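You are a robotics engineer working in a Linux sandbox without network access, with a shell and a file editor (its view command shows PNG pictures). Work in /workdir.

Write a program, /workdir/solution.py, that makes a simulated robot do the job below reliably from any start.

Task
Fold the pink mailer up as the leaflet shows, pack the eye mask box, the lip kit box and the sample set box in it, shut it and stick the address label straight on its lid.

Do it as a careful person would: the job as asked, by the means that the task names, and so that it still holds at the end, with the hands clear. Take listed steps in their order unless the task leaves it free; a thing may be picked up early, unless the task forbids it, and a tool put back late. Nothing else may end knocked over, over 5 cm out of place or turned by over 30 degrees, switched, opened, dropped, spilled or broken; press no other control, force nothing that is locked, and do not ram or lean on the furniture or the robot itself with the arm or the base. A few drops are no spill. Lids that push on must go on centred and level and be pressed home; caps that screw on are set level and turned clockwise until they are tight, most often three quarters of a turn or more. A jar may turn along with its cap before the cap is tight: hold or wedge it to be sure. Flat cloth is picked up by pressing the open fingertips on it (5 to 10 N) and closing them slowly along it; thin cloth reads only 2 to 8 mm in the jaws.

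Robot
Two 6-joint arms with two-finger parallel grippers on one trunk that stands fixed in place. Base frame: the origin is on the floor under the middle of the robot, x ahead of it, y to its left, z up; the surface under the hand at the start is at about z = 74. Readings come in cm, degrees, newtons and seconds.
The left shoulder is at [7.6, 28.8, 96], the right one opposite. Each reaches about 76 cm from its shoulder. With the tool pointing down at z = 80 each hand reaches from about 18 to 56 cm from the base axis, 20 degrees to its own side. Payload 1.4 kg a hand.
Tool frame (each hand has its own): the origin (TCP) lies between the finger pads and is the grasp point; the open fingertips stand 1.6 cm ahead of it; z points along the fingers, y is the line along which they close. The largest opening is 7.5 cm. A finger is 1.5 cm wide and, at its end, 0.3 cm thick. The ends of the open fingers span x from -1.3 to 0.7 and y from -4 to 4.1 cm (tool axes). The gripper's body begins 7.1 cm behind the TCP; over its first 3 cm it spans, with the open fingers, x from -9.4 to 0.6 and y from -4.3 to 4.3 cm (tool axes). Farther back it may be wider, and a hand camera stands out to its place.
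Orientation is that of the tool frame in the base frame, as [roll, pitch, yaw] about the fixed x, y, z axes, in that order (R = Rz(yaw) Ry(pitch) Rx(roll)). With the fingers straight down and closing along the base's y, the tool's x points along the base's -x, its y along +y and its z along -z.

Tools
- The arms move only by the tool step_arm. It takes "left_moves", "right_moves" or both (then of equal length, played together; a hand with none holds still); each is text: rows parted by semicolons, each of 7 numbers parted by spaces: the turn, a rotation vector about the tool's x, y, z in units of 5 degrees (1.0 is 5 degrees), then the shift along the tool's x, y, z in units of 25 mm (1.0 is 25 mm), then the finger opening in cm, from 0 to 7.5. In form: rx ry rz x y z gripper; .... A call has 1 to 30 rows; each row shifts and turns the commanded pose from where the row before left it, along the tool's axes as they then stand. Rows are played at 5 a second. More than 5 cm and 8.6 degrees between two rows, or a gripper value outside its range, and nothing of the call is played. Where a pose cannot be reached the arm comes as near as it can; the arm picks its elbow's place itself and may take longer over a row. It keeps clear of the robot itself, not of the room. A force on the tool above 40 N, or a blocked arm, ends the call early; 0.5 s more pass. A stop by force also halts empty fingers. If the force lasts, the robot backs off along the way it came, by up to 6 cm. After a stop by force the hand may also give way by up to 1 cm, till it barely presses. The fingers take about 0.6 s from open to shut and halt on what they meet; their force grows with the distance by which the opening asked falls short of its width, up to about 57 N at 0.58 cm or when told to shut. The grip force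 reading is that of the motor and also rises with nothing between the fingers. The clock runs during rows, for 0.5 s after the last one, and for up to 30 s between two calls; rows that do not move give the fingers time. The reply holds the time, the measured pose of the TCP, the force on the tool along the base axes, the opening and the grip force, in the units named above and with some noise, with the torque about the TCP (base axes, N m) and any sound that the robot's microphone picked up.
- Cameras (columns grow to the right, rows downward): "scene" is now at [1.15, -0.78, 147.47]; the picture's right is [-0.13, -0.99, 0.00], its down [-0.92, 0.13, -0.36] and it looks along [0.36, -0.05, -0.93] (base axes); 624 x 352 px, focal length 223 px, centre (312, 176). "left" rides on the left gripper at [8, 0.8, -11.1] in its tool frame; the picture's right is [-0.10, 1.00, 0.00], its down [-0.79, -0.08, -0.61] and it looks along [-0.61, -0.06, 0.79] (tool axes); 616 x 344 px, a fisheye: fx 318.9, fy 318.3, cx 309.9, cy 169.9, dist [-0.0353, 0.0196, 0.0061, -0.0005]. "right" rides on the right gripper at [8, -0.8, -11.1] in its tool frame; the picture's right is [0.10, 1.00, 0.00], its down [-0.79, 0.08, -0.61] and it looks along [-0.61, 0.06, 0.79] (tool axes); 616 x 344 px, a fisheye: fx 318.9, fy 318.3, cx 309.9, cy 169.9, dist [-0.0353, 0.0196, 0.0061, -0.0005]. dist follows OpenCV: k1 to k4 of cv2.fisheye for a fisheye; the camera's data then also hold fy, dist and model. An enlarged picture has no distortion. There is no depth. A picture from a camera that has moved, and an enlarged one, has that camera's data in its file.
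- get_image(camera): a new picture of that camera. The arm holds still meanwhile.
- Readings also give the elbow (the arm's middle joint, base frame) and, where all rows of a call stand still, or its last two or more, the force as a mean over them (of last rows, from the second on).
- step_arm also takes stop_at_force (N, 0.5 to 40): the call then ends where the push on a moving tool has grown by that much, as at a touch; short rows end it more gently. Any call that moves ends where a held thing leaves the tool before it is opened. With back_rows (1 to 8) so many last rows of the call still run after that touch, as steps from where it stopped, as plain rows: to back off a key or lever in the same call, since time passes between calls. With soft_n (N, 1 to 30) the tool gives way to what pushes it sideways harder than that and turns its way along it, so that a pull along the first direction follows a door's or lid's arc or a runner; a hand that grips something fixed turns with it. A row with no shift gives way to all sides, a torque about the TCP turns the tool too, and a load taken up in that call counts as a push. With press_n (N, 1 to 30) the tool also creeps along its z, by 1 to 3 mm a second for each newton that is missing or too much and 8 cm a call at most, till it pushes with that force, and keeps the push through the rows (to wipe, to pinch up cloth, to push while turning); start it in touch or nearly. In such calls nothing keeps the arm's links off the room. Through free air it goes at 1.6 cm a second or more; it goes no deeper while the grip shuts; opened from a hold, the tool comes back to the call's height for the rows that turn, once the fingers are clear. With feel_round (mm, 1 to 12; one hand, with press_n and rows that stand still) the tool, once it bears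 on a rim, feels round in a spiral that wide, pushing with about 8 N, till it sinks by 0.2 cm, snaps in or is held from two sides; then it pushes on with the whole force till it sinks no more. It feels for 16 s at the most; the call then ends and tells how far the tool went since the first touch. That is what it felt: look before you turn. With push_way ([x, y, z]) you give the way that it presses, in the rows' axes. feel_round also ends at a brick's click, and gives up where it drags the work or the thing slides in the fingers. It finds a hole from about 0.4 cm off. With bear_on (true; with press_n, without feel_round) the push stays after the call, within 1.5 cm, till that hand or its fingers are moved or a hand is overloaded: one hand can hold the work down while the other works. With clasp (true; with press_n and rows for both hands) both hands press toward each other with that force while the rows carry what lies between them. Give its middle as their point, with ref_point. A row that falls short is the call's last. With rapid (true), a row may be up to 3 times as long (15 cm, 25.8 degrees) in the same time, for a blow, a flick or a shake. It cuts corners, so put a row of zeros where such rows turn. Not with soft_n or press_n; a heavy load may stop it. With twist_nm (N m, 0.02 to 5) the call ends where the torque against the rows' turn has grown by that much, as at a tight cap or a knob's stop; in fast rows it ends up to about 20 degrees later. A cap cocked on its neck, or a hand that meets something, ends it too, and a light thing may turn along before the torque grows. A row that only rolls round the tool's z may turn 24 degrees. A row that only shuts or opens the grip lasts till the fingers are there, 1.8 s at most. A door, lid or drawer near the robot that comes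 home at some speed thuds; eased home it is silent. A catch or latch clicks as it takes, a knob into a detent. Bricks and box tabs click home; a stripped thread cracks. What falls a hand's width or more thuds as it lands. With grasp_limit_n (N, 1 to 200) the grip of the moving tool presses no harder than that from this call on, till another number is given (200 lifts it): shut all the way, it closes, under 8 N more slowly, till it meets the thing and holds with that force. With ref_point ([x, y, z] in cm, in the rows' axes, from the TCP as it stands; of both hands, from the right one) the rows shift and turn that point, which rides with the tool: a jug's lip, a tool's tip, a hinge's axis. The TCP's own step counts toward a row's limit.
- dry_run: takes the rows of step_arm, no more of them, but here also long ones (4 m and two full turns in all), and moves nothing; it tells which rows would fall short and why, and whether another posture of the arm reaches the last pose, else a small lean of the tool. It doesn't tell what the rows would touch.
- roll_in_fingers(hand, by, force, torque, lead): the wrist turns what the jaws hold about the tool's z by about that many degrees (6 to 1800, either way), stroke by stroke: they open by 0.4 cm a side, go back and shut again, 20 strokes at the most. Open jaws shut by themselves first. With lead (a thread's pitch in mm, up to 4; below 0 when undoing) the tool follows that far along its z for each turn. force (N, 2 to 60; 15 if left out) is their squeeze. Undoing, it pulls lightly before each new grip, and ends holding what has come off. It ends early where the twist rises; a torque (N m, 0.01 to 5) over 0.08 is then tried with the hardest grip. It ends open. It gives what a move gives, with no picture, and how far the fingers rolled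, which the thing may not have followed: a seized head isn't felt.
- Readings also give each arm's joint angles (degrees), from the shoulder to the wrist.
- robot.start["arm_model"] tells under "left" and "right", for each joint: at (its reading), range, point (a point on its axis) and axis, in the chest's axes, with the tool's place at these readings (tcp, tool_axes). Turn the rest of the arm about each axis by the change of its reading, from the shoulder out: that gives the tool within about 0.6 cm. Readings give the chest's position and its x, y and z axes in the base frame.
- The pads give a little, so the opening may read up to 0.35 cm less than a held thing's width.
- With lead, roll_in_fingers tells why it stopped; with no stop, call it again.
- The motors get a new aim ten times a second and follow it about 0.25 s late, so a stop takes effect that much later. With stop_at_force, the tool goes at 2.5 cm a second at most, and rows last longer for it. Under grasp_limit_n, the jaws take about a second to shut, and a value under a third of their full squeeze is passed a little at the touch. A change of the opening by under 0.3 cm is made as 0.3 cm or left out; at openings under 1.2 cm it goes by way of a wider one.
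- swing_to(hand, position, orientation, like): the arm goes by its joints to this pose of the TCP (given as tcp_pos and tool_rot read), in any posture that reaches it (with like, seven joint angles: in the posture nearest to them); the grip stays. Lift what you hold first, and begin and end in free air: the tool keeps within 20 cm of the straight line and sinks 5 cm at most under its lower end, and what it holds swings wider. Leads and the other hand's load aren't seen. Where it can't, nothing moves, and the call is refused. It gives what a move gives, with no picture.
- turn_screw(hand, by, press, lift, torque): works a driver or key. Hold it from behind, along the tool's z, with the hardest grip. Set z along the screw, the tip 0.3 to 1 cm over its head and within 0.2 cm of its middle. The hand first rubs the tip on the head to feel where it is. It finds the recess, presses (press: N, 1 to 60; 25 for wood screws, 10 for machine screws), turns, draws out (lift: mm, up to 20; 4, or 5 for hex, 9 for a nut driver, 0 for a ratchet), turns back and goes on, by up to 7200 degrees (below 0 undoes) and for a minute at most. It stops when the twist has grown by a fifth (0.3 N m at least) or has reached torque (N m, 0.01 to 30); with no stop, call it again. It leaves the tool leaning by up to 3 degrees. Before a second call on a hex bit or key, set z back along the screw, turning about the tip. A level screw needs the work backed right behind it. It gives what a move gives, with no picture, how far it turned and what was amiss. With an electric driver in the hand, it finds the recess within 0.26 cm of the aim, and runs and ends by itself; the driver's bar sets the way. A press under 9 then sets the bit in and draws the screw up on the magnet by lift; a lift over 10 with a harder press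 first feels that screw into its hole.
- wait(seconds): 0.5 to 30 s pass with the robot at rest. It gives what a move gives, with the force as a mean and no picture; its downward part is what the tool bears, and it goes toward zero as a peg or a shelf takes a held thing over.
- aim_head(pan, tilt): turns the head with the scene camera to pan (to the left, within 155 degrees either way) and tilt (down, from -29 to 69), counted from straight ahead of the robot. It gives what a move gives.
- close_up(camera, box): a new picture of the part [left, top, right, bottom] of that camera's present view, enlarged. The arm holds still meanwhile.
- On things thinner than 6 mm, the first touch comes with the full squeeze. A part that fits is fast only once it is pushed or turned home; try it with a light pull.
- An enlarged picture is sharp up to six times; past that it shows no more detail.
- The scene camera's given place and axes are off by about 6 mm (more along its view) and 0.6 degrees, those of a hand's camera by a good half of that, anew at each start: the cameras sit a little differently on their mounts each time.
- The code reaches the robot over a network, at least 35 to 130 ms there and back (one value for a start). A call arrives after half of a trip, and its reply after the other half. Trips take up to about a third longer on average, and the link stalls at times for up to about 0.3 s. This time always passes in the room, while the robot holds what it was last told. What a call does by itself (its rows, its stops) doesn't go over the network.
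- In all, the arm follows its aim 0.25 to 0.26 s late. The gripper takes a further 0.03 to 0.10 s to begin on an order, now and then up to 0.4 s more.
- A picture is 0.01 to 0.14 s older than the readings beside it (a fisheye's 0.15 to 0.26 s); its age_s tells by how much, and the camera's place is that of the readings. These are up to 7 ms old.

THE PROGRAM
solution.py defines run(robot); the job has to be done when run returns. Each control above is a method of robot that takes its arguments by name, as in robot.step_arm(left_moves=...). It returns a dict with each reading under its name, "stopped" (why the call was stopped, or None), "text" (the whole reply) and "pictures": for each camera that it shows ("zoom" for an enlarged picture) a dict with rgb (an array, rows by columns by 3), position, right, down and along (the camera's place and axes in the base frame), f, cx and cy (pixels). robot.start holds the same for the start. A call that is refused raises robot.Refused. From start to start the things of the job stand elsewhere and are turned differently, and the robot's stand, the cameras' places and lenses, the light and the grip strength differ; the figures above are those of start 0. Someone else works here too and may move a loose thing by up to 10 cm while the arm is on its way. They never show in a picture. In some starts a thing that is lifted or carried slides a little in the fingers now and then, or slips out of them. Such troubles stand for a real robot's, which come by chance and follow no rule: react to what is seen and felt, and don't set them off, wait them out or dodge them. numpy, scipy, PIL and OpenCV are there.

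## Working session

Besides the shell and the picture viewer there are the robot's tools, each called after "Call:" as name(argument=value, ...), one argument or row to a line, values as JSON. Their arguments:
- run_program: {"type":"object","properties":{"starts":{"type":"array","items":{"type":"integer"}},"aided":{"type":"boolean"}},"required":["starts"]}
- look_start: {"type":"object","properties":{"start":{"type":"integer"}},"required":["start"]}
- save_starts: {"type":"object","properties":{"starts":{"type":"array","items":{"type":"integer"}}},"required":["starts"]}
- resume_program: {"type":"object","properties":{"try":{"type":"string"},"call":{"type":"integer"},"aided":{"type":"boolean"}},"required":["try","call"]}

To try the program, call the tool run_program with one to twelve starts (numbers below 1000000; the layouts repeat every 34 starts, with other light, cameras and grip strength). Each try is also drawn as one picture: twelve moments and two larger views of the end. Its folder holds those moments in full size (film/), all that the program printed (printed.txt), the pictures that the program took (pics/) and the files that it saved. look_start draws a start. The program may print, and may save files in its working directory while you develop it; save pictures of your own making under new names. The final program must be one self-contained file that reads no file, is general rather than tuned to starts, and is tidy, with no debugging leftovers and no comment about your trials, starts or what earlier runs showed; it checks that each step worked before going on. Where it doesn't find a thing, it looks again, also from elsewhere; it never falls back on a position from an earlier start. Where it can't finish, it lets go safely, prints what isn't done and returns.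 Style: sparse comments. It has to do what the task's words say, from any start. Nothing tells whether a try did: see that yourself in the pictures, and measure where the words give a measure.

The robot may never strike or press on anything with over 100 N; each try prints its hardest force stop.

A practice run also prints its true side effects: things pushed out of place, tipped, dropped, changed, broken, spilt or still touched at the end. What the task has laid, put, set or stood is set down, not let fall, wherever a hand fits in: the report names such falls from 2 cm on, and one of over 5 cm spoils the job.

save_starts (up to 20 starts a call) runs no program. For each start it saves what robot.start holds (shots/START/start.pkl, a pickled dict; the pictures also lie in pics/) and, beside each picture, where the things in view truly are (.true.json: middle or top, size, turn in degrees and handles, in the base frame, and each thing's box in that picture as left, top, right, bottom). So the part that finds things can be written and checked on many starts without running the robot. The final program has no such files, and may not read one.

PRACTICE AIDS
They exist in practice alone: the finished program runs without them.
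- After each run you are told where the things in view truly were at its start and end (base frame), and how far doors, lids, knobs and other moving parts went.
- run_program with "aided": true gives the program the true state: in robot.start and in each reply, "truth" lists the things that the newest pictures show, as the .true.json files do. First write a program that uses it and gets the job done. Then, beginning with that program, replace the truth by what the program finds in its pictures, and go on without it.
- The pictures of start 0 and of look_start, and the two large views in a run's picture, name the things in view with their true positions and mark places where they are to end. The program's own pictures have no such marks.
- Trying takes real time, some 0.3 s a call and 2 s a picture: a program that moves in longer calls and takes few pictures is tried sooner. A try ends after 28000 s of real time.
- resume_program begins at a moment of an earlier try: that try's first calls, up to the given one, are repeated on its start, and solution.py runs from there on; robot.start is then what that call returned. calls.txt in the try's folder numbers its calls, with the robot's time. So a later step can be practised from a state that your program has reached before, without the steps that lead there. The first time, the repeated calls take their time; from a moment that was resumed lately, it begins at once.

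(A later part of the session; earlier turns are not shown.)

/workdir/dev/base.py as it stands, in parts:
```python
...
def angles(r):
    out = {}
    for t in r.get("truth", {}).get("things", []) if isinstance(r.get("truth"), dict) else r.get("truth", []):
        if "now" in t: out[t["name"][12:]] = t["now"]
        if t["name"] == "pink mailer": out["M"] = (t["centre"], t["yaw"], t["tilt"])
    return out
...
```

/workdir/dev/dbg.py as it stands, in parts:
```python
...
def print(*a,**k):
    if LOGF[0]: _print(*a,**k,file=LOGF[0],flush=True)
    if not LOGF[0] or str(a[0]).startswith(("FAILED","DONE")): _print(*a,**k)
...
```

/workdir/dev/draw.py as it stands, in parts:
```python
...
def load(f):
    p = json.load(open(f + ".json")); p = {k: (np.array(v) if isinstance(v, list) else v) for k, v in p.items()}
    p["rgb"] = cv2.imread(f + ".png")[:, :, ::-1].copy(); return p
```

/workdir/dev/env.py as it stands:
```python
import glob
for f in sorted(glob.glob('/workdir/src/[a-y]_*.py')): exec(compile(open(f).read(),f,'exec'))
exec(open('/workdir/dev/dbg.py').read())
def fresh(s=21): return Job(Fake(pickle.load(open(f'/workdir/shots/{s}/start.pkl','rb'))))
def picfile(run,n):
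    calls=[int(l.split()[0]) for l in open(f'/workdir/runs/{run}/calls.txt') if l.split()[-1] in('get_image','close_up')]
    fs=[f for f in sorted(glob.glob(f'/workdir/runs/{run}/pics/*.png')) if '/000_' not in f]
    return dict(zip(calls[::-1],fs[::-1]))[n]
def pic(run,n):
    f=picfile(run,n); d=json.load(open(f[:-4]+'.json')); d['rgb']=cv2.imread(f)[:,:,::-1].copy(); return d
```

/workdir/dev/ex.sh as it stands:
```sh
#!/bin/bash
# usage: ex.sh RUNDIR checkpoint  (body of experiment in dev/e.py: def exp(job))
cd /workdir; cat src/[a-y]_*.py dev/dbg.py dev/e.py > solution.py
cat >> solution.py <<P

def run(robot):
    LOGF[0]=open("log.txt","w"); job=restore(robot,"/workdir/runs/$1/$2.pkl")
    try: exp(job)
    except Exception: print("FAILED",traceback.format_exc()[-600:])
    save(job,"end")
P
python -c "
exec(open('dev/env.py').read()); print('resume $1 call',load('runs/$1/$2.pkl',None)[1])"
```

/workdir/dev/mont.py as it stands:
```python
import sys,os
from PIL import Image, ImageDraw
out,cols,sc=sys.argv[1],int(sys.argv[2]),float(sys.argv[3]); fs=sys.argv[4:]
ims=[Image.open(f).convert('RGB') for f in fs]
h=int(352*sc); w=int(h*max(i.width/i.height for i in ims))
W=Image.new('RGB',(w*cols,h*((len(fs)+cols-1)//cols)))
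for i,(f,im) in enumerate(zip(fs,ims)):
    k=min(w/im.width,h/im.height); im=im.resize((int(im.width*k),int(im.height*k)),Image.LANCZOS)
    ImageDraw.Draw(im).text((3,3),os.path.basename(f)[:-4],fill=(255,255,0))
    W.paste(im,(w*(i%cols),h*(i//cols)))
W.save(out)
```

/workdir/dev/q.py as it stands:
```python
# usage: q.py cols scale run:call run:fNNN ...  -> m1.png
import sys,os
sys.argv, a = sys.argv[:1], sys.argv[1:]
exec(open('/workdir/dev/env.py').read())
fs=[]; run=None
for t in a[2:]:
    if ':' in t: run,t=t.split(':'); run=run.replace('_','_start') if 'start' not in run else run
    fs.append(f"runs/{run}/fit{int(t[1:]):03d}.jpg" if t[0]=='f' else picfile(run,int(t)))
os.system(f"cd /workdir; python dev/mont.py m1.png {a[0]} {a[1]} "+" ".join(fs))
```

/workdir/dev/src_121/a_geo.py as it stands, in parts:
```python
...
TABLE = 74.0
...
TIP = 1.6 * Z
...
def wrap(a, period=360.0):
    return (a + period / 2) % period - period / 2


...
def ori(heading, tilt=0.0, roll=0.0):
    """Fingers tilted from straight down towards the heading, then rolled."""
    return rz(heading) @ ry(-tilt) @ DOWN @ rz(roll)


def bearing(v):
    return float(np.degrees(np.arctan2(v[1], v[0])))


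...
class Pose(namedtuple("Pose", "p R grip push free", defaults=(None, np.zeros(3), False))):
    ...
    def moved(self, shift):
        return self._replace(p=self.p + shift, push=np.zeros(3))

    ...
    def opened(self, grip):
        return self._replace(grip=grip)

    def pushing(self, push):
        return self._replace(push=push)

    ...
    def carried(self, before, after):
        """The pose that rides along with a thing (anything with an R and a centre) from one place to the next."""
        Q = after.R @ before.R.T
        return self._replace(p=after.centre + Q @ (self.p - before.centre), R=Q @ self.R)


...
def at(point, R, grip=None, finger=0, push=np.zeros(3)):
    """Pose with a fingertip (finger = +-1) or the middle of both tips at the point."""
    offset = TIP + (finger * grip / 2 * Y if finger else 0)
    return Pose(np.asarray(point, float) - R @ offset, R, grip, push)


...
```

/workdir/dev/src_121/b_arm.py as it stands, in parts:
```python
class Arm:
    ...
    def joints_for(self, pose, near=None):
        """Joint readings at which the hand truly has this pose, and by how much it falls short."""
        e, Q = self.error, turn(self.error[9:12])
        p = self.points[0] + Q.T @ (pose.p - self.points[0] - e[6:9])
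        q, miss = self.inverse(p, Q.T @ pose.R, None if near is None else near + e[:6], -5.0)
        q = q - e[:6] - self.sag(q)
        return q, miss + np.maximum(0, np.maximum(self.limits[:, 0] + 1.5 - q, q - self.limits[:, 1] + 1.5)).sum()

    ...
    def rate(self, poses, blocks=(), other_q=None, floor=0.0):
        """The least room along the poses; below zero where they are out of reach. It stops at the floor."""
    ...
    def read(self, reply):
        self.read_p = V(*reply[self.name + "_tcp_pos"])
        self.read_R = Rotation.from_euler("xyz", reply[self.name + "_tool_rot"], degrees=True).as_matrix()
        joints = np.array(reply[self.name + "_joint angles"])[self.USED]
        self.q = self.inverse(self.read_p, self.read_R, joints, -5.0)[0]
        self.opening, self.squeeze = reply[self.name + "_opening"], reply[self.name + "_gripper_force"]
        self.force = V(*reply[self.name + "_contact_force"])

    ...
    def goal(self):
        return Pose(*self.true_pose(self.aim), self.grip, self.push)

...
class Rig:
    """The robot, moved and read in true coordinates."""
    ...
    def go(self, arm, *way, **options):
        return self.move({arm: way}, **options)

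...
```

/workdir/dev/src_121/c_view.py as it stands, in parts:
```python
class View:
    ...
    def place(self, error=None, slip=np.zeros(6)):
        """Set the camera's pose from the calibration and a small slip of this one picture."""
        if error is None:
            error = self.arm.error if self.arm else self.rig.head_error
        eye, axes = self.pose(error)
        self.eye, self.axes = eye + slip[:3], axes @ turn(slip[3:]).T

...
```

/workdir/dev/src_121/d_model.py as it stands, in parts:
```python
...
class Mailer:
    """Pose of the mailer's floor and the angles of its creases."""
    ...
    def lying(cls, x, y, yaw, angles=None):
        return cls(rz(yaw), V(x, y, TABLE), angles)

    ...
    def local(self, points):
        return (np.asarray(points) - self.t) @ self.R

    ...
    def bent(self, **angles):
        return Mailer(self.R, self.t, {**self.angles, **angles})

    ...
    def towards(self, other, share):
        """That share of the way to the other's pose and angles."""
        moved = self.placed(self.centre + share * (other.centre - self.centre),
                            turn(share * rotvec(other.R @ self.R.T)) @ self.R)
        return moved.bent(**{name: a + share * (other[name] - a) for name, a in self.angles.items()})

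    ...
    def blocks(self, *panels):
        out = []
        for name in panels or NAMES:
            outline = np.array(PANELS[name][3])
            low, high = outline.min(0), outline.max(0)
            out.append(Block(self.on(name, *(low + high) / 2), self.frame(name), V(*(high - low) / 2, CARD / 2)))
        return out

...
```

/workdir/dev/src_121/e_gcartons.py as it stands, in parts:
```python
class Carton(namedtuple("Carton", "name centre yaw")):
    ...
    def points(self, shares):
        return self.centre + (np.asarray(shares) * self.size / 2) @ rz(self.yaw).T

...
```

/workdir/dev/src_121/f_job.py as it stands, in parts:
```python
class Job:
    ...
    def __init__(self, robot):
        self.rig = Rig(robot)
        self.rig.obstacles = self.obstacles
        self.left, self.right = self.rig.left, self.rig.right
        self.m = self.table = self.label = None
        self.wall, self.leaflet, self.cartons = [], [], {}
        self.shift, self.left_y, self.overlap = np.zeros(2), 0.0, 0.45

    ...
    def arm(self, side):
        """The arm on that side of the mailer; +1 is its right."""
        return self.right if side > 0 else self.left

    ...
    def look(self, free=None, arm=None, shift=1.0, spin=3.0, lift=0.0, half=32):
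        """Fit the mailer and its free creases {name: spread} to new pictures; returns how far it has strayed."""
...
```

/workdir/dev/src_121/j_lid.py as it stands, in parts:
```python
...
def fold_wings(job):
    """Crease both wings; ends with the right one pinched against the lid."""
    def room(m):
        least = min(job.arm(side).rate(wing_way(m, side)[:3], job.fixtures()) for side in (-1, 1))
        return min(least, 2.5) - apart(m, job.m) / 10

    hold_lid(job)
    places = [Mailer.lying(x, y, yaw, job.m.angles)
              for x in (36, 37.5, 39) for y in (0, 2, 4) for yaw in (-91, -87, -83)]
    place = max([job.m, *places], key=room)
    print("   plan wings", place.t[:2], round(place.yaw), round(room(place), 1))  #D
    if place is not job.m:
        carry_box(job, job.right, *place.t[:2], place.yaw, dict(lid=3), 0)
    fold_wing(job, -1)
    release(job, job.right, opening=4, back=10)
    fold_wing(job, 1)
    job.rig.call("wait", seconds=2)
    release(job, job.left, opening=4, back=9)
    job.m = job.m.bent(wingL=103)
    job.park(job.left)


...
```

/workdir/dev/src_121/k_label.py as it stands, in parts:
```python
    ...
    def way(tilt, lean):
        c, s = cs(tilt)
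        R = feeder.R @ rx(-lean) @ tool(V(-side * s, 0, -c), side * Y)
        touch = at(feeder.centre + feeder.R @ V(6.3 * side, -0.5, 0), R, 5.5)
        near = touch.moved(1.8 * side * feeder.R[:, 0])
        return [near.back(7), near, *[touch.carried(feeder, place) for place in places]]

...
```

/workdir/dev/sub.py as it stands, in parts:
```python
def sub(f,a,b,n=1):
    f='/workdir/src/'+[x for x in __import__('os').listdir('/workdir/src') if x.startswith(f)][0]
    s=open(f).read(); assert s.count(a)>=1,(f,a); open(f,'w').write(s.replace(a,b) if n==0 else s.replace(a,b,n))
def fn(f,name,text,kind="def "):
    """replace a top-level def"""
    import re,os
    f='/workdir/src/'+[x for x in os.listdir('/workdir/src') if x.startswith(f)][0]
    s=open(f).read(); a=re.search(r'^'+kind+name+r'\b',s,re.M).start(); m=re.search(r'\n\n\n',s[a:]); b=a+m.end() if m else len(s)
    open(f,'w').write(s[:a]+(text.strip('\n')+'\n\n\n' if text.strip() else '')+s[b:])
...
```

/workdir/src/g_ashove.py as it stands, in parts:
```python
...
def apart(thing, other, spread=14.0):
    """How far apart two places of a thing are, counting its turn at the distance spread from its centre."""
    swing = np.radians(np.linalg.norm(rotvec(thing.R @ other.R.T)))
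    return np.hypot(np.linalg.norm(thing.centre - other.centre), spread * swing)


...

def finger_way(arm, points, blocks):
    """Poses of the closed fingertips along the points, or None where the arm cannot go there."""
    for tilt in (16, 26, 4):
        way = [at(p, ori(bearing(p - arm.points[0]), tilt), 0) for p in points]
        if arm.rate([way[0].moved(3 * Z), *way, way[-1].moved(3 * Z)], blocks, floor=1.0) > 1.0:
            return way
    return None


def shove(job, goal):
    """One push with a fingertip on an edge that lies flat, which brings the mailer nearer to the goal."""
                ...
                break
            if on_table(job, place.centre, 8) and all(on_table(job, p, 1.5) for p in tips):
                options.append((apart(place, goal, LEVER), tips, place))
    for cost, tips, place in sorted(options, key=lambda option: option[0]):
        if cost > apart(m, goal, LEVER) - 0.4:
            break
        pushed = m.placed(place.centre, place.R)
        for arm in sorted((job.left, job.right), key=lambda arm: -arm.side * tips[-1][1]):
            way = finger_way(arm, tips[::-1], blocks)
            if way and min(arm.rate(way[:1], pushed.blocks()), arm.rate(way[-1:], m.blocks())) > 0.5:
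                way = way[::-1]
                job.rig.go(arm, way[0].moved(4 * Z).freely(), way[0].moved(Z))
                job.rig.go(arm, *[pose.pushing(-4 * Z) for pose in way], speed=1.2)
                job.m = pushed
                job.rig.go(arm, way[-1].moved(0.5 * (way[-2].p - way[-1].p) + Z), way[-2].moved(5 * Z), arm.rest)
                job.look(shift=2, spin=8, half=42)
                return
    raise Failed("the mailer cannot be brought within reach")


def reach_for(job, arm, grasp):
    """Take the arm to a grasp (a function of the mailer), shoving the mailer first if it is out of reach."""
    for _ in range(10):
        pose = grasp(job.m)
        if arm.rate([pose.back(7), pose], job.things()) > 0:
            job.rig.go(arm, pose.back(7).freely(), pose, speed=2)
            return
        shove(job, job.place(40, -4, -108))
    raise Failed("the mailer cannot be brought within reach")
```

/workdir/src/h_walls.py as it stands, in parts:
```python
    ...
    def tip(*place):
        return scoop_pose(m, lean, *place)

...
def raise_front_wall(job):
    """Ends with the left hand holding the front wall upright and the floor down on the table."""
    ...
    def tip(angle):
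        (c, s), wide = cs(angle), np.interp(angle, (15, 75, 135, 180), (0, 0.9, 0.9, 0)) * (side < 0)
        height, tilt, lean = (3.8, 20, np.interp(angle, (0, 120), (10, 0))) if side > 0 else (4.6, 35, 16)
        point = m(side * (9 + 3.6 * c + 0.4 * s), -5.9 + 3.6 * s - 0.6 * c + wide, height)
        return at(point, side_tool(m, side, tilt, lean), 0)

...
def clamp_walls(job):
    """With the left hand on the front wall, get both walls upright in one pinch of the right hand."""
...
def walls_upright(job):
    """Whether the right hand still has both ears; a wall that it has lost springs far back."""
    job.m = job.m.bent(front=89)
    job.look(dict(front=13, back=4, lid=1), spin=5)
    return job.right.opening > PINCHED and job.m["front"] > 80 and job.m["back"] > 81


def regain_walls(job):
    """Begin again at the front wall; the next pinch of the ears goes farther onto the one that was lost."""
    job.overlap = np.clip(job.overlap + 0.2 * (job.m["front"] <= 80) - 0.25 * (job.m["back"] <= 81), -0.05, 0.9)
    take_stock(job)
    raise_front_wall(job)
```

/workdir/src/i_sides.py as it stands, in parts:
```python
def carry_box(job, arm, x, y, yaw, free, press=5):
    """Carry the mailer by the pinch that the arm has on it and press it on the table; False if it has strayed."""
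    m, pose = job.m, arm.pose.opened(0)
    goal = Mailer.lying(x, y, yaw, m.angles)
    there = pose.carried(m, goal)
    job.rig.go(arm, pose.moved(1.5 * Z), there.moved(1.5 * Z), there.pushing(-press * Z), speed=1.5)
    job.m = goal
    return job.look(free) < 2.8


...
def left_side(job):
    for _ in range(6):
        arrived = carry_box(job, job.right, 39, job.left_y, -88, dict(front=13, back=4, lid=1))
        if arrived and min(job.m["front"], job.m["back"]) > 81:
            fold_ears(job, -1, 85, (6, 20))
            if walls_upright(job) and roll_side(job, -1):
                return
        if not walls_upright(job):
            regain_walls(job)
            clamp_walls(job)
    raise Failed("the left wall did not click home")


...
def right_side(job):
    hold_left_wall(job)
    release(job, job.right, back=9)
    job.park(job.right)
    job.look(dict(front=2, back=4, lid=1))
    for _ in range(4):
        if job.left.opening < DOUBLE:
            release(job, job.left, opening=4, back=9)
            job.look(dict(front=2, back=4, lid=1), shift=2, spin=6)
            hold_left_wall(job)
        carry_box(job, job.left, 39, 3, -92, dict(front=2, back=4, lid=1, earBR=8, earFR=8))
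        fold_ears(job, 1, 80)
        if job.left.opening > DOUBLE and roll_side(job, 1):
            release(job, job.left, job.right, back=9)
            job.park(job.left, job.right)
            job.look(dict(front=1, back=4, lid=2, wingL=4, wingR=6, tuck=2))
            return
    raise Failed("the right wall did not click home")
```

```bash
cd /workdir && cat dev/sub.py | head -30 && cat > /tmp/ed.py <<'E'
exec(open('dev/sub.py').read())
fn('i_s','carry_box','''def carry_box(job, arm, goal, free):
    """Carry the mailer by the pinch that the arm has on it and press it on the table; False if it has strayed."""
    m, pose = job.m, arm.pose.opened(0)
    there = pose.carried(m, goal)
    job.rig.go(arm, pose.moved(1.5 * Z), there.moved(1.5 * Z), there.pushing(-5 * Z), speed=1.5)
    job.m = goal.bent(**m.angles)
    return job.look(free) < 2.8


def carry_by_ears(job, goal):
    """Short legs with a look after each, since a single ear drags the mailer round; False once a wall is lost."""
    first = job.m
    for share in np.linspace(0, 1, 2 + int(apart(first, goal) / 6))[1:]:
        arrived = carry_box(job, job.right, first.towards(goal, share), dict(front=13, back=4, lid=1))
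        if not arrived or min(job.m["front"], job.m["back"]) <= 81:
            return False
    return True
''')
sub('i_s','''        arrived = carry_box(job, job.right, 39, job.left_y, -88, dict(front=13, back=4, lid=1))
        if arrived and min(job.m["front"], job.m["back"]) > 81:
''','''        if carry_by_ears(job, Mailer.lying(39, job.left_y, -88)):
''')
sub('i_s','carry_box(job, job.left, 39, 3, -92, dict','carry_box(job, job.left, Mailer.lying(39, 3, -92), dict')
sub('g_a','shove(job, job.place(40, -4, -108))','shove(job, Mailer.lying(44, np.clip(job.m.t[1], -14, -2), np.clip(job.m.yaw, -110, -75)))')
E
python /tmp/ed.py; grep -n "carry_box" src/*.py; cat src/j_lid.py | sed -n 1,200p | grep -n -B6 -A6 carry_box
```

```text
def sub(f,a,b,n=1):
    f='/workdir/src/'+[x for x in __import__('os').listdir('/workdir/src') if x.startswith(f)][0]
    s=open(f).read(); assert s.count(a)>=1,(f,a); open(f,'w').write(s.replace(a,b) if n==0 else s.replace(a,b,n))
def fn(f,name,text,kind="def "):
    """replace a top-level def"""
    import re,os
    f='/workdir/src/'+[x for x in os.listdir('/workdir/src') if x.startswith(f)][0]
    s=open(f).read(); a=re.search(r'^'+kind+name+r'\b',s,re.M).start(); m=re.search(r'\n\n\n',s[a:]); b=a+m.end() if m else len(s)
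    open(f,'w').write(s[:a]+(text.strip('\n')+'\n\n\n' if text.strip() else '')+s[b:])
def meth(f,name,text):
    """replace a method"""
    import re,os
    f='/workdir/src/'+[x for x in os.listdir('/workdir/src') if x.startswith(f)][0]
    s=open(f).read(); a=re.search(r'^    def '+name+r'\(',s,re.M).start(); m=re.search(r'\n\n(?=    def |    @|\n)',s[a:]); b=a+m.start()
    open(f,'w').write(s[:a]+text.strip('\n')+s[b:])
src/i_sides.py:1:def carry_box(job, arm, goal, free):
src/i_sides.py:14:        arrived = carry_box(job, job.right, first.towards(goal, share), dict(front=13, back=4, lid=1))
src/i_sides.py:115:        carry_box(job, job.left, Mailer.lying(39, 3, -92), dict(front=2, back=4, lid=1, earBR=8, earFR=8))
src/j_lid.py:81:        carry_box(job, job.right, *place.t[:2], place.yaw, dict(lid=3), 0)
75-    hold_lid(job)
76-    places = [Mailer.lying(x, y, yaw, job.m.angles)
77-              for x in (36, 37.5, 39) for y in (0, 2, 4) for yaw in (-91, -87, -83)]
78-    place = max([job.m, *places], key=room)
79-    print("   plan wings", place.t[:2], round(place.yaw), round(room(place), 1))  #D
80-    if place is not job.m:
81:        carry_box(job, job.right, *place.t[:2], place.yaw, dict(lid=3), 0)
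82-    fold_wing(job, -1)
83-    release(job, job.right, opening=4, back=10)
84-    fold_wing(job, 1)
85-    job.rig.call("wait", seconds=2)
86-    release(job, job.left, opening=4, back=9)
87-    job.m = job.m.bent(wingL=103)
```

```bash
cd /workdir && cat > /tmp/ed.py <<'E'
exec(open('dev/sub.py').read())
sub('i_s','def carry_box(job, arm, goal, free):','def carry_box(job, arm, goal, free, press=5):')
sub('i_s','there.pushing(-5 * Z)','there.pushing(-press * Z)')
sub('j_l','carry_box(job, job.right, *place.t[:2], place.yaw, dict','carry_box(job, job.right, place, dict')
E
python /tmp/ed.py; cat > dev/e.py <<'E'
def exp(job):
    print("LEGS", carry_by_ears(job, Mailer.lying(39, job.left_y, -88)))
    if not walls_upright(job):
        regain_walls(job)
        clamp_walls(job)
    for place in ((34.5, -10, -72), (35, -13, -55)):
        print("CASE", place)
        carry_by_ears(job, Mailer.lying(*place))
        regain_walls(job)
        clamp_walls(job)
E
dev/ex.sh 124_start510004 clamp_walls
```

```text
resume 124_start510004 call 125
```

Call:
resume_program(
  try="124_start510004",
  call=125,
)

```text
start 510004: the program ran to its end; ended at 470 s after 89 calls; force stops 0; side effects: none; picture: runs/129_start510004/film.png
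truly, at the start (base frame, cm): pink mailer middle [36.6, -5.0, 74.1], turned -91.0 degrees; eye mask box middle [46.0, -43.1, 74.8], turned -52.0 degrees; pink mailer inside top [37.0, -5.0, 74.3], turned -91.0 degrees; lip kit box middle [29.1, -38.5, 74.8], turned -45.0 degrees; sample set box middle [51.3, -26.4, 74.8], turned 76.0 degrees; address label middle [39.3, 32.5, 81.5], turned -111.0 degrees; pink mailer right inner wall middle [36.3, -24.4, 74.1], turned to 0.0 degrees (shut 90.0, open 0.0); pink mailer left front ear middle [27.9, 6.7, 74.1], turned to -0.0 degrees (shut 90.0, open 0.0); pink mailer right wall top middle [36.4, -21.0, 74.1], turned to 0.0 degrees (shut 90.0, open 0.0); pink mailer front wall middle [27.6, -4.9, 74.1], turned to 0.0 degrees (shut 90.0, open 0.0); pink mailer right outer wall middle [36.4, -17.5, 74.1], turned to -0.0 degrees (shut 90.0, open 0.0); pink mailer left outer wall middle [36.9, 7.5, 74.1], turned to -0.0 degrees (shut 90.0, open 0.0); pink mailer left wall top middle [36.9, 11.0, 74.1], turned to 0.0 degrees (shut 90.0, open 0.0); pink mailer right back ear middle [45.4, -16.8, 74.1], turned to 0.0 degrees (shut 90.0, open 0.0); pink mailer right front ear middle [27.5, -16.5, 74.1], turned to -0.0 degrees (shut 90.0, open 0.0); pink mailer left inner wall middle [37.0, 14.4, 74.1], turned to 0.0 degrees (shut 90.0, open 0.0)
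truly, at the end (base frame, cm): pink mailer middle [37.3, -14.1, 74.2], turned -64.0 degrees; eye mask box middle [39.5, -43.9, 74.8], turned 1.0 degrees; pink mailer inside top [37.7, -13.9, 74.3], turned -64.0 degrees; lip kit box middle [51.5, -44.6, 74.8], turned 12.0 degrees; sample set box middle [49.7, -51.0, 74.8], turned 1.0 degrees; address label middle [39.3, 32.5, 81.5], turned -111.0 degrees; pink mailer right front ear middle [36.2, -24.6, 78.1], turned to 90.6 degrees (shut 90.0, open 0.0); label feeder middle [42.6, 31.2, 77.7], turned -111.0 degrees; pink mailer front wall middle [30.3, -17.5, 76.6], turned to 51.7 degrees (shut 90.0, open 0.0); pink mailer right inner wall middle [45.9, -31.5, 74.2], turned to 0.4 degrees (shut 90.0, open 0.0); pink mailer right wall top middle [44.4, -28.4, 74.2], turned to 0.5 degrees (shut 90.0, open 0.0); pink mailer right outer wall middle [42.8, -25.3, 74.1], turned to -0.0 degrees (shut 90.0, open 0.0); pink mailer right lid wing middle [50.2, -19.4, 85.8], turned to -7.7 degrees (shut 90.0, open 0.0); pink mailer right back ear middle [45.0, -20.4, 77.7], turned to 89.3 degrees (shut 90.0, open 0.0); pink mailer tuck flap middle [47.2, -9.2, 94.1], turned to 0.0 degrees (shut 90.0, open 0.0); pink mailer lid middle [45.3, -10.1, 85.8], turned to -0.2 degrees (shut 90.0, open 0.0)
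truly, parts that move: pink mailer right inner wall turns from 90 (shut) to 0 (open) degrees: 0 at the start, 0 to 0.6 on the way, 0.4 at the end; pink mailer left front ear turns from 90 (shut) to 0 (open) degrees: -0 at the start, -0 to 1.3 on the way, 1.1 at the end; pink mailer right wall top turns from 90 (shut) to 0 (open) degrees: 0 at the start, 0 to 0.8 on the way, 0.5 at the end; pink mailer front wall turns from 90 (shut) to 0 (open) degrees: 0 at the start, 0 to 90 on the way, 51.7 at the end; pink mailer right outer wall turns from 90 (shut) to 0 (open) degrees: -0 at the start, -0 to 0.6 on the way, -0 at the end; pink mailer left outer wall turns from 90 (shut) to 0 (open) degrees: -0 at the start, -0 to 0.5 on the way, -0 at the end; pink mailer left wall top turns from 90 (shut) to 0 (open) degrees: 0 at the start, 0 to 0.9 on the way, 0.2 at the end; pink mailer right back ear turns from 90 (shut) to 0 (open) degrees: 0 at the start, 0 to 93.9 on the way, 89.3 at the end
FAILED ne 1957, in regain_walls
    raise_front_wall(job)
    ~~~~~~~~~~~~~~~~^^^^^
  File "solution.py", line 1802, in raise_front_wall
    if regain_front_wall(job) if job.m["front"] > 32 else catch_front_wall(job):
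       ~~~~~~~~~~~~~~~~~^^^^^
  File "solution.py", line 1786, in regain_front_wall
    reach_for(job, left, lambda m: front_pose(m, angle, 5.5, -1.2))
    ~~~~~~~~~^^^^^^^^^^^^^^^^^^^^^^^^^^^^^^^^^^^^^^^^^^^^^^^^^^^^^^
  File "solution.py", line 1415, in reach_for
    raise Failed("the mailer cannot be brought within reach")
<run_path>.Failed: the mailer cannot be brought within reach
```

```bash
cd /workdir && cut -c1-150 runs/129_start510004/log.txt | head -70
```

```text
   NOTE 126 stopped in row 7 (right hand): the held thing left the tool; the commanded pose is now the measured one
   LOOK 129 (41.1,-5.1,-99) moved [-0.   2.3] -4 share 0.81/150  front=53 back=73 lid=1 | 
LEGS False
   LOOK 130 (41.1,-5.1,-99) moved [-0.  0.] -0 share 0.82/156  front=53 back=73 lid=1 | 
   LOOK 135 (41.0,-5.0,-99) moved [-0.1  0.1] -1 share 0.80/213  front=51 back=68 | 
   LOOK 136 (41.0,-5.0,-99) moved [-0.  0.] 0 share 0.81/215  front=51 back=68 lid=-0 earBR=90 earFR=98 earBL=-1 earFL=2 | 
   front regained 0.24
   LOOK 142 (44.3,-4.2,-100) moved [ 2.3 -1.2] -1 share 0.67/87  front=68 back=68 lid=-0 earBR=92 wingR=-6 | 
   front again 0.24
   back ear 0.21
   SEE 147 pulled 
   LOOK 150 (44.5,-4.6,-99) moved [ 0.2 -0.4] 0 share 0.70/100  front=90 back=76 earBR=94 earFR=96 | 
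   both ears 0.3 5.2
   LOOK 156 (44.5,-4.5,-99) moved [-0.  0.] 0 share 0.76/110  back=79 lid=-0 | 
   LOOK 158 (44.5,-4.5,-99) moved [0. 0.] -0 share 0.77/119  back=82 lid=-0 | 
   LOOK 160 (44.5,-4.5,-99) moved [-0. -0.] 0 share 0.66/109  back=86 lid=-0 | 
   dragged 0.3 4.0 95.18209396464725
   clamped 0.21 [8.63 0.38 1.8 ]
   LOOK 164 (44.5,-4.5,-99) moved [0. 0.] 0 share 0.75/158  front=92 back=87 lid=-0 | 
CASE (34.5, -10, -72)
   LOOK 166 (40.4,-6.4,-91) moved [-0.6 -0.1] -0 share 0.81/166  front=92 back=86 lid=-1 | 
   LOOK 168 (37.4,-8.3,-81) moved [-0.2 -0.1] -0 share 0.86/165  front=92 back=86 lid=-1 | 
   LOOK 170 (34.2,-10.4,-71) moved [-0.3 -0.4] 1 share 0.83/164  front=92 back=86 lid=-1 | 
   LOOK 173 (34.1,-10.4,-71) moved [-0. -0.] 0 share 0.85/220  front=52 back=80 | 
   LOOK 174 (34.1,-10.4,-71) moved [-0. -0.] -0 share 0.79/205  front=53 back=79 lid=-0 earBR=90 earFR=90 earBL=-2 earFL=2 | 
   LOOK 178 (34.8,-10.4,-67) moved [-2.5  0.3] -10 share 0.61/157   | 
   LOOK 182 (35.9,-13.5,-65) moved [-0.6  0.5] -1 share 0.53/137   | 
   LOOK 186 (36.4,-14.7,-65) moved [-1.2  2.4] -3 share 0.53/136   | 
   LOOK 190 (36.4,-14.7,-65) moved [-1.8  3.6] -3 share 0.53/136   | 
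   LOOK 194 (36.4,-14.7,-65) moved [-1.8  3.6] -3 share 0.55/142   | 
   LOOK 198 (36.4,-14.7,-65) moved [-1.8  3.6] -3 share 0.49/127   | 
   LOOK 202 (36.4,-14.7,-65) moved [-1.8  3.6] -3 share 0.53/137   | 
   LOOK 206 (36.4,-14.7,-65) moved [-1.7  3.5] -3 share 0.54/138   | 
   LOOK 210 (36.3,-14.7,-65) moved [-1.8  3.6] -3 share 0.54/140   | 
   LOOK 214 (36.4,-14.7,-65) moved [-1.8  3.6] -3 share 0.55/142   | 
FAILED ne 1957, in regain_walls
    raise_front_wall(job)
    ~~~~~~~~~~~~~~~~^^^^^
  File "solution.py", line 1802, in raise_front_wall
    if regain_front_wall(job) if job.m["front"] > 32 else catch_front_wall(job):
       ~~~~~~~~~~~~~~~~~^^^^^
  File "solution.py", line 1786, in regain_front_wall
    reach_for(job, left, lambda m: front_pose(m, angle, 5.5, -1.2))
    ~~~~~~~~~^^^^^^^^^^^^^^^^^^^^^^^^^^^^^^^^^^^^^^^^^^^^^^^^^^^^^^
  File "solution.py", line 1415, in reach_for
    raise Failed("the mailer cannot be brought within reach")
<run_path>.Failed: the mailer cannot be brought within reach

SAVED end call 214 t None
```

```bash
cd /workdir && cat > /tmp/t.py <<'E'
exec(open('dev/env.py').read())
job=load('runs/129_start510004/end.pkl',None)[0]
m=job.m; print(m.t,m.yaw,{k:round(v) for k,v in m.angles.items() if abs(v)>1})
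class Stop(Exception): pass
def go(arm,*way,**o):
    print(arm.name,[np.round(m.local(p.p+p.R@TIP),1).tolist() for p in way], np.round(way[0].p), np.round(way[0].R[:,2],2), np.round(arm.joints_for(way[0])[0]))
    if 'speed' in o: raise Stop
job.rig.go=go
try: shove(job, Mailer.lying(44, np.clip(job.m.t[1], -14, -2), np.clip(job.m.yaw, -110, -75)))
except Stop: pass
E
python /tmp/t.py; ls runs/129_start510004/film | head -20;  python dev/q.py 3 0.9 129_510004:174 178 182 186 190 214
```

```text
[ 36.35 -14.68  74.12] -64.55110464466428 {'front': 53, 'back': 79, 'earFR': 90, 'earBR': 90, 'wingR': -6, 'earFL': 2, 'earBL': -2}
left [[-24.6, 3.0, 4.0], [-24.6, 3.0, 1.0]] [28.  9. 80.] [ 0.2  -0.19 -0.96] [ 42.  17. 130.  16.  90.   4.]
left [[-24.6, 3.0, 0.0], [-22.8, 3.0, 0.0], [-20.9, 2.4, 0.0], [-18.9, 1.9, 0.0]] [28.  9. 76.] [ 0.2  -0.19 -0.96] [ 42.  25. 133.   7.  90.   5.]
00_276s.png
01_294s.png
02_311s.png
03_328s.png
04_346s.png
05_367s.png
06_367s.png
07_388s.png
08_411s.png
09_435s.png
10_459s.png
11_470s.png
```

View /workdir/m1.png

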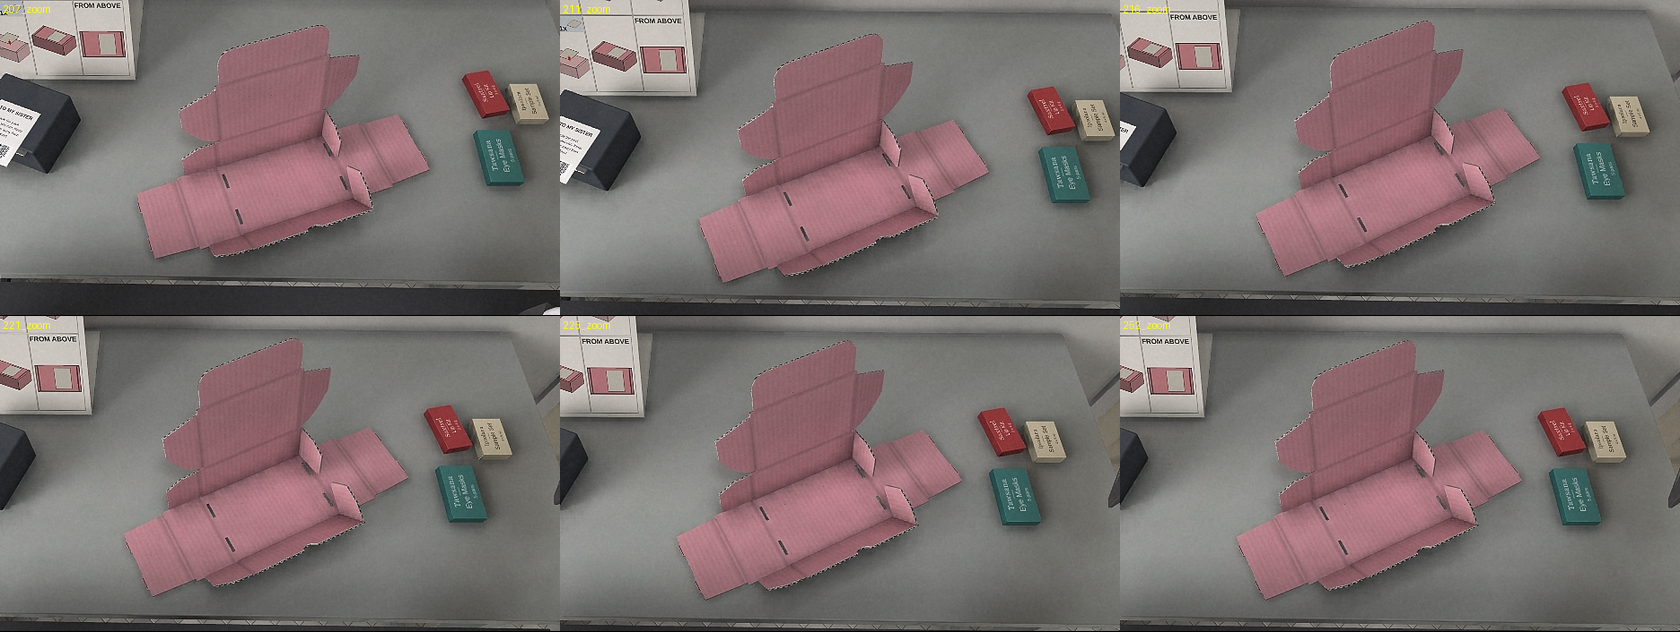

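```bash
cd /workdir && cat > /tmp/ed.py <<'E'
exec(open('dev/sub.py').read())
sub('g_a','pose.pushing(-4 * Z) for pose in way','pose.pushing(-job.shove_press * Z) for pose in way')
sub('g_a','''                job.look(shift=2, spin=8, half=42)
                return
''','''                job.look(shift=2, spin=8, half=42)
                if apart(job.m, m) < apart(pushed, m) / 3:
                    job.shove_press = min(job.shove_press + 3, 13)
                return
''')
sub('f_j','self.shift, self.left_y, self.overlap = np.zeros(2), 0.0, 0.45','self.shift, self.left_y, self.overlap, self.shove_press = np.zeros(2), 0.0, 0.45, 4')
E
python /tmp/ed.py; cat > dev/e.py <<'E'
def exp(job):
    job.shove_press = 4
    old = job.rig.play
    def play(plans, **o):
        r = old(plans, **o)
        for a in plans:
            if a.tip()[2] < TABLE + 2: print("      tip", a.name, np.round(job.m.local(a.tip()), 2), a.force, job.shove_press)
        return r
    job.rig.play = play
    raise_front_wall(job)
    job.rig.play = old
    clamp_walls(job)
E
dev/ex.sh 129_start510004 end
```

```text
resume 129_start510004 call 214
```

Call:
resume_program(
  try="129_start510004",
  call=214,
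)

```text
start 510004: the program crashed; ended at 608 s after 56 calls; force stops 0; side effects: none; picture: runs/130_start510004/film.png
truly, at the start (base frame, cm): pink mailer middle [36.6, -5.0, 74.1], turned -91.0 degrees; eye mask box middle [46.0, -43.1, 74.8], turned -52.0 degrees; pink mailer inside top [37.0, -5.0, 74.3], turned -91.0 degrees; lip kit box middle [29.1, -38.5, 74.8], turned -45.0 degrees; sample set box middle [51.3, -26.4, 74.8], turned 76.0 degrees; address label middle [39.3, 32.5, 81.5], turned -111.0 degrees; pink mailer right inner wall middle [36.3, -24.4, 74.1], turned to 0.0 degrees (shut 90.0, open 0.0); pink mailer left front ear middle [27.9, 6.7, 74.1], turned to -0.0 degrees (shut 90.0, open 0.0); pink mailer right wall top middle [36.4, -21.0, 74.1], turned to 0.0 degrees (shut 90.0, open 0.0); pink mailer front wall middle [27.6, -4.9, 74.1], turned to 0.0 degrees (shut 90.0, open 0.0); pink mailer right outer wall middle [36.4, -17.5, 74.1], turned to -0.0 degrees (shut 90.0, open 0.0); pink mailer left outer wall middle [36.9, 7.5, 74.1], turned to -0.0 degrees (shut 90.0, open 0.0); pink mailer left wall top middle [36.9, 11.0, 74.1], turned to 0.0 degrees (shut 90.0, open 0.0); pink mailer right back ear middle [45.4, -16.8, 74.1], turned to 0.0 degrees (shut 90.0, open 0.0); pink mailer right front ear middle [27.5, -16.5, 74.1], turned to -0.0 degrees (shut 90.0, open 0.0); pink mailer left inner wall middle [37.0, 14.4, 74.1], turned to 0.0 degrees (shut 90.0, open 0.0)
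truly, at the end (base frame, cm): pink mailer middle [37.3, -14.1, 74.2], turned -64.0 degrees; eye mask box middle [39.5, -43.9, 74.8], turned 1.0 degrees; pink mailer inside top [37.7, -13.9, 74.3], turned -64.0 degrees; lip kit box middle [51.5, -44.6, 74.8], turned 12.0 degrees; sample set box middle [49.7, -51.0, 74.8], turned 1.0 degrees; address label middle [39.3, 32.5, 81.5], turned -111.0 degrees; pink mailer right front ear middle [36.2, -24.6, 78.1], turned to 90.6 degrees (shut 90.0, open 0.0); label feeder middle [42.6, 31.2, 77.7], turned -111.0 degrees; pink mailer front wall middle [30.3, -17.5, 76.6], turned to 51.7 degrees (shut 90.0, open 0.0); pink mailer right inner wall middle [45.9, -31.5, 74.2], turned to 0.4 degrees (shut 90.0, open 0.0); pink mailer right wall top middle [44.4, -28.4, 74.2], turned to 0.5 degrees (shut 90.0, open 0.0); pink mailer right outer wall middle [42.8, -25.3, 74.1], turned to -0.0 degrees (shut 90.0, open 0.0); pink mailer right lid wing middle [50.2, -19.4, 85.8], turned to -7.7 degrees (shut 90.0, open 0.0); pink mailer right back ear middle [45.0, -20.4, 77.7], turned to 89.3 degrees (shut 90.0, open 0.0); pink mailer tuck flap middle [47.2, -9.2, 94.1], turned to 0.0 degrees (shut 90.0, open 0.0); pink mailer lid middle [45.3, -10.1, 85.8], turned to -0.2 degrees (shut 90.0, open 0.0)
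truly, parts that move: pink mailer right inner wall turns from 90 (shut) to 0 (open) degrees: 0 at the start, 0 to 0.6 on the way, 0.4 at the end; pink mailer left front ear turns from 90 (shut) to 0 (open) degrees: -0 at the start, -0 to 1.3 on the way, 1.1 at the end; pink mailer right wall top turns from 90 (shut) to 0 (open) degrees: 0 at the start, 0 to 0.8 on the way, 0.5 at the end; pink mailer front wall turns from 90 (shut) to 0 (open) degrees: 0 at the start, 0 to 90 on the way, 51.7 at the end; pink mailer right outer wall turns from 90 (shut) to 0 (open) degrees: -0 at the start, -0 to 0.6 on the way, -0 at the end; pink mailer left outer wall turns from 90 (shut) to 0 (open) degrees: -0 at the start, -0 to 0.5 on the way, -0 at the end; pink mailer left wall top turns from 90 (shut) to 0 (open) degrees: 0 at the start, 0 to 0.9 on the way, 0.2 at the end; pink mailer right back ear turns from 90 (shut) to 0 (open) degrees: 0 at the start, 0 to 93.9 on the way, 89.3 at the end
FAILED n.py", line 2624, in exp
    raise_front_wall(job)
    ~~~~~~~~~~~~~~~~^^^^^
  File "solution.py", line 1804, in raise_front_wall
    if regain_front_wall(job) if job.m["front"] > 32 else catch_front_wall(job):
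       ~~~~~~~~~~~~~~~~~^^^^^
  File "solution.py", line 1788, in regain_front_wall
    reach_for(job, left, lambda m: front_pose(m, angle, 5.5, -1.2))
    ~~~~~~~~~^^^^^^^^^^^^^^^^^^^^^^^^^^^^^^^^^^^^^^^^^^^^^^^^^^^^^^
  File "solution.py", line 1417, in reach_for
    raise Failed("the mailer cannot be brought within reach")
<run_path>.Failed: the mailer cannot be brought within reach

Traceback (most recent call last):
  File "solution.py", line 2632, in run
    save(job,"end")
    ~~~~^^^^^^^^^^^
  File "solution.py", line 2548, in save
    r=job.rig; reply=r.reply; r.reply=dict(reply); dump((job,NCALL[0]),name+".pkl",r.robot); r.reply=reply
                                                   ~~~~^^^^^^^^^^^^^^^^^^^^^^^^^^^^^^^^^^^^
  File "solution.py", line 2542, in dump
    P(open(path,"wb")).dump(obj)
    ~~~~~~~~~~~~~~~~~~~~~~~^^^^^
AttributeError: Can't get local object 'exp.<locals>.play'
```

```bash
cd /workdir && cut -c1-150 runs/130_start510004/log.txt | head -24; ls runs/130_start510004/film; sed -n 215,226p runs/130_start510004/calls.txt
```

```text
      tip left [-25.16   2.57   0.81] [0.3 0.6 1.1] 4
      tip left [-25.08   2.24   0.09] [-1.1  8.5 13.3] 4
   LOOK 218 (36.3,-14.7,-65) moved [-1.8  3.6] -3 share 0.56/143   | 
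      tip left [-24.83   2.24   0.85] [-0.1  0.8  0.7] 7
      tip left [-25.03   1.89   0.09] [-1.7  7.2 16.6] 7
   LOOK 222 (36.4,-14.7,-65) moved [-1.8  3.6] -3 share 0.55/141   | 
      tip left [-25.05   2.45   0.81] [0.3 0.5 0.3] 10
   NOTE 224 left hand out of reach, approached as far as the arm can: row 3 (row 3: the arm would meet the robot's body; short by 0.7 cm and 1.0 degre
      tip left [-25.54   2.23   0.2 ] [-0.9  0.3 14.8] 10
      tip left [-25.27   1.99   0.  ] [-1.7  6.4 18.3] 10
   LOOK 228 (36.3,-14.7,-65) moved [-1.8  3.6] -3 share 0.52/134   | 
      tip left [-24.8    2.61   0.7 ] [-1.   1.1  0.5] 13
   NOTE 230 left hand out of reach, approached as far as the arm can: row 4 (row 4: the arm would meet the robot's body; short by 0.6 cm and 1.0 degre
      tip left [-25.33   2.45   0.15] [-1.1 -0.2 15.3] 13
      tip left [-25.07   2.18  -0.01] [-0.5  6.3 21.6] 13
   LOOK 234 (36.3,-14.7,-65) moved [-1.8  3.6] -3 share 0.53/135   | 
      tip left [-24.72   2.67   0.93] [ 0.2 -0.1  0.7] 13
   NOTE 236 left hand out of reach, approached as far as the arm can: row 4 (row 4: the arm would meet the robot's body; short by 0.7 cm and 1.0 degre
      tip left [-25.48   2.43   0.16] [-0.7  1.  14.9] 13
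      tip left [-25.24   2.18  -0.02] [-0.6  6.2 21.9] 13
   LOOK 240 (36.3,-14.6,-65) moved [-1.8  3.6] -3 share 0.58/149   | 
      tip left [-24.86   2.7    0.88] [ 0.8 -0.3  1.3] 13
   NOTE 242 left hand out of reach, approached as far as the arm can: row 4 (row 4: the arm would meet the robot's body; short by 0.8 cm and 1.0 degre
      tip left [-25.51   2.49   0.15] [-1.4  1.2 13.6] 13
00_276s.png
01_294s.png
02_328s.png
03_346s.png
04_367s.png
05_411s.png
06_435s.png
07_487s.png
08_513s.png
09_541s.png
10_601s.png
11_608s.png
215 475.4 s step_arm
216 477.7 s step_arm
217 482.2 s step_arm
218 482.3 s close_up
219 487.4 s step_arm
220 489.6 s step_arm
221 494.1 s step_arm
222 494.3 s close_up
223 499.1 s step_arm
224 500.4 s step_arm
225 501.3 s swing_to
226 503.1 s step_arm
```

```bash
cd /workdir && cat > /tmp/ed.py <<'E'
exec(open('dev/sub.py').read())
sub('g_a','pose.pushing(-job.shove_press * Z) for pose in way','pose.pushing(-4 * Z) for pose in way')
sub('g_a','''                if apart(job.m, m) < apart(pushed, m) / 3:
                    job.shove_press = min(job.shove_press + 3, 13)
''','')
sub('f_j','self.shift, self.left_y, self.overlap, self.shove_press = np.zeros(2), 0.0, 0.45, 4','self.shift, self.left_y, self.overlap = np.zeros(2), 0.0, 0.45')
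fn('g_a','finger_way','''def finger_way(arm, points, blocks):
    """Poses of the closed fingertips along the points, or None where the arm cannot go there."""
    # A fingertip that points the way it goes sticks on the table.
    outward = abs(wrap(bearing(points[-1] - points[0]) - bearing(points[0] - arm.points[0]))) < 65
    for tilt in (-8, 2, 16, 26) if outward else (16, 26, 4):
        way = [at(p, ori(bearing(p - arm.points[0]), tilt), 0) for p in points]
        if arm.rate([way[-1].moved(3 * Z), *way[::-1], way[0].moved(3 * Z)], blocks, floor=1.0) > 1.0:
            return way
    return None
''')
sub('g_a','''            way = finger_way(arm, tips[::-1], blocks)
            if way and min(arm.rate(way[:1], pushed.blocks()), arm.rate(way[-1:], m.blocks())) > 0.5:
                way = way[::-1]
''','''            way = finger_way(arm, tips, blocks)
            if way and min(arm.rate(way[:1], m.blocks()), arm.rate(way[-1:], pushed.blocks())) > 0.5:
''')
E
python /tmp/ed.py; cat > dev/e.py <<'E'
def exp(job):
    old = Rig.play
    def play(self, plans, **o):
        r = old(self, plans, **o)
        for a in plans:
            if a.tip()[2] < TABLE + 0.6: print("      tip", a.name, np.round(job.m.local(a.tip()), 2), np.round(job.m.local(a.goal.p + a.goal.R @ TIP), 2), a.force, np.round(a.goal.R[:, 2], 2))
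        return r
    Rig.play = play
    raise_front_wall(job)
    clamp_walls(job)
    for place in ((35, -13, -55),):
        print("CASE", place)
        carry_by_ears(job, Mailer.lying(*place))
        regain_walls(job)
        clamp_walls(job)
E
dev/ex.sh 129_start510004 end
```

```text
resume 129_start510004 call 214
```

Call:
resume_program(
  try="129_start510004",
  call=214,
)

```text
start 510004: the program ran to its end; ended at 565 s after 49 calls; force stops 0; side effects: none; picture: runs/131_start510004/film.png
truly, at the start (base frame, cm): pink mailer middle [36.6, -5.0, 74.1], turned -91.0 degrees; eye mask box middle [46.0, -43.1, 74.8], turned -52.0 degrees; pink mailer inside top [37.0, -5.0, 74.3], turned -91.0 degrees; lip kit box middle [29.1, -38.5, 74.8], turned -45.0 degrees; sample set box middle [51.3, -26.4, 74.8], turned 76.0 degrees; address label middle [39.3, 32.5, 81.5], turned -111.0 degrees; pink mailer right inner wall middle [36.3, -24.4, 74.1], turned to 0.0 degrees (shut 90.0, open 0.0); pink mailer left front ear middle [27.9, 6.7, 74.1], turned to -0.0 degrees (shut 90.0, open 0.0); pink mailer right wall top middle [36.4, -21.0, 74.1], turned to 0.0 degrees (shut 90.0, open 0.0); pink mailer front wall middle [27.6, -4.9, 74.1], turned to 0.0 degrees (shut 90.0, open 0.0); pink mailer right outer wall middle [36.4, -17.5, 74.1], turned to -0.0 degrees (shut 90.0, open 0.0); pink mailer left outer wall middle [36.9, 7.5, 74.1], turned to -0.0 degrees (shut 90.0, open 0.0); pink mailer left wall top middle [36.9, 11.0, 74.1], turned to 0.0 degrees (shut 90.0, open 0.0); pink mailer right back ear middle [45.4, -16.8, 74.1], turned to 0.0 degrees (shut 90.0, open 0.0); pink mailer right front ear middle [27.5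, -16.5, 74.1], turned to -0.0 degrees (shut 90.0, open 0.0); pink mailer left inner wall middle [37.0, 14.4, 74.1], turned to 0.0 degrees (shut 90.0, open 0.0)
truly, at the end (base frame, cm): pink mailer middle [39.2, -18.0, 74.1], turned -49.0 degrees; eye mask box middle [39.5, -43.9, 74.8], turned 1.0 degrees; pink mailer inside top [39.5, -17.7, 74.3], turned -49.0 degrees; lip kit box middle [51.5, -44.6, 74.8], turned 12.0 degrees; sample set box middle [49.7, -51.0, 74.8], turned 1.0 degrees; address label middle [39.3, 32.5, 81.5], turned -111.0 degrees; pink mailer right front ear middle [40.7, -28.5, 78.1], turned to 90.6 degrees (shut 90.0, open 0.0); pink mailer front wall middle [33.3, -23.1, 76.6], turned to 51.6 degrees (shut 90.0, open 0.0); label feeder middle [42.6, 31.2, 77.7], turned -111.0 degrees; pink mailer left front ear middle [25.8, -14.2, 76.5], turned to 1.1 degrees (shut 90.0, open 0.0); pink mailer right outer wall middle [47.4, -27.4, 74.2], turned to 0.0 degrees (shut 90.0, open 0.0); pink mailer right wall top middle [49.7, -30.1, 74.2], turned to 0.4 degrees (shut 90.0, open 0.0); pink mailer right back ear middle [48.2, -22.1, 77.7], turned to 89.2 degrees (shut 90.0, open 0.0); pink mailer right lid wing middle [53.2, -19.8, 85.8], turned to -7.6 degrees (shut 90.0, open 0.0); pink mailer right inner wall middle [51.9, -32.7, 74.2], turned to 0.4 degrees (shut 90.0, open 0.0); pink mailer tuck flap middle [47.7, -10.6, 94.0], turned to 0.0 degrees (shut 90.0, open 0.0)
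truly, parts that move: pink mailer right inner wall turns from 90 (shut) to 0 (open) degrees: 0 at the start, 0 to 0.4 on the way, 0.4 at the end; pink mailer left front ear turns from 90 (shut) to 0 (open) degrees: -0 at the start, -0 to 1.1 on the way, 1.1 at the end; pink mailer right wall top turns from 90 (shut) to 0 (open) degrees: 0 at the start, 0 to 0.5 on the way, 0.4 at the end; pink mailer front wall turns from 90 (shut) to 0 (open) degrees: 0 at the start, 0 to 89.9 on the way, 51.6 at the end; pink mailer right outer wall turns from 90 (shut) to 0 (open) degrees: -0 at the start, -0 to 0.5 on the way, 0 at the end; pink mailer left outer wall turns from 90 (shut) to 0 (open) degrees: -0 at the start, -0 to 0.7 on the way, 0 at the end; pink mailer left wall top turns from 90 (shut) to 0 (open) degrees: 0 at the start, -0.1 to 0.2 on the way, -0.1 at the end; pink mailer right back ear turns from 90 (shut) to 0 (open) degrees: 0 at the start, 0 to 96.7 on the way, 89.2 at the end
FAILED ~~~~~^^^^^
  File "solution.py", line 1787, in regain_front_wall
    reach_for(job, left, lambda m: front_pose(m, angle, 5.5, -1.2))
    ~~~~~~~~~^^^^^^^^^^^^^^^^^^^^^^^^^^^^^^^^^^^^^^^^^^^^^^^^^^^^^^
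  File "solution.py", line 1415, in reach_for
    shove(job, Mailer.lying(44, np.clip(job.m.t[1], -14, -2), np.clip(job.m.yaw, -110, -75)))
    ~~~~~^^^^^^^^^^^^^^^^^^^^^^^^^^^^^^^^^^^^^^^^^^^^^^^^^^^^^^^^^^^^^^^^^^^^^^^^^^^^^^^^^^^^
  File "solution.py", line 1405, in shove
    raise Failed("the mailer cannot be brought within reach")
<run_path>.Failed: the mailer cannot be brought within reach
```

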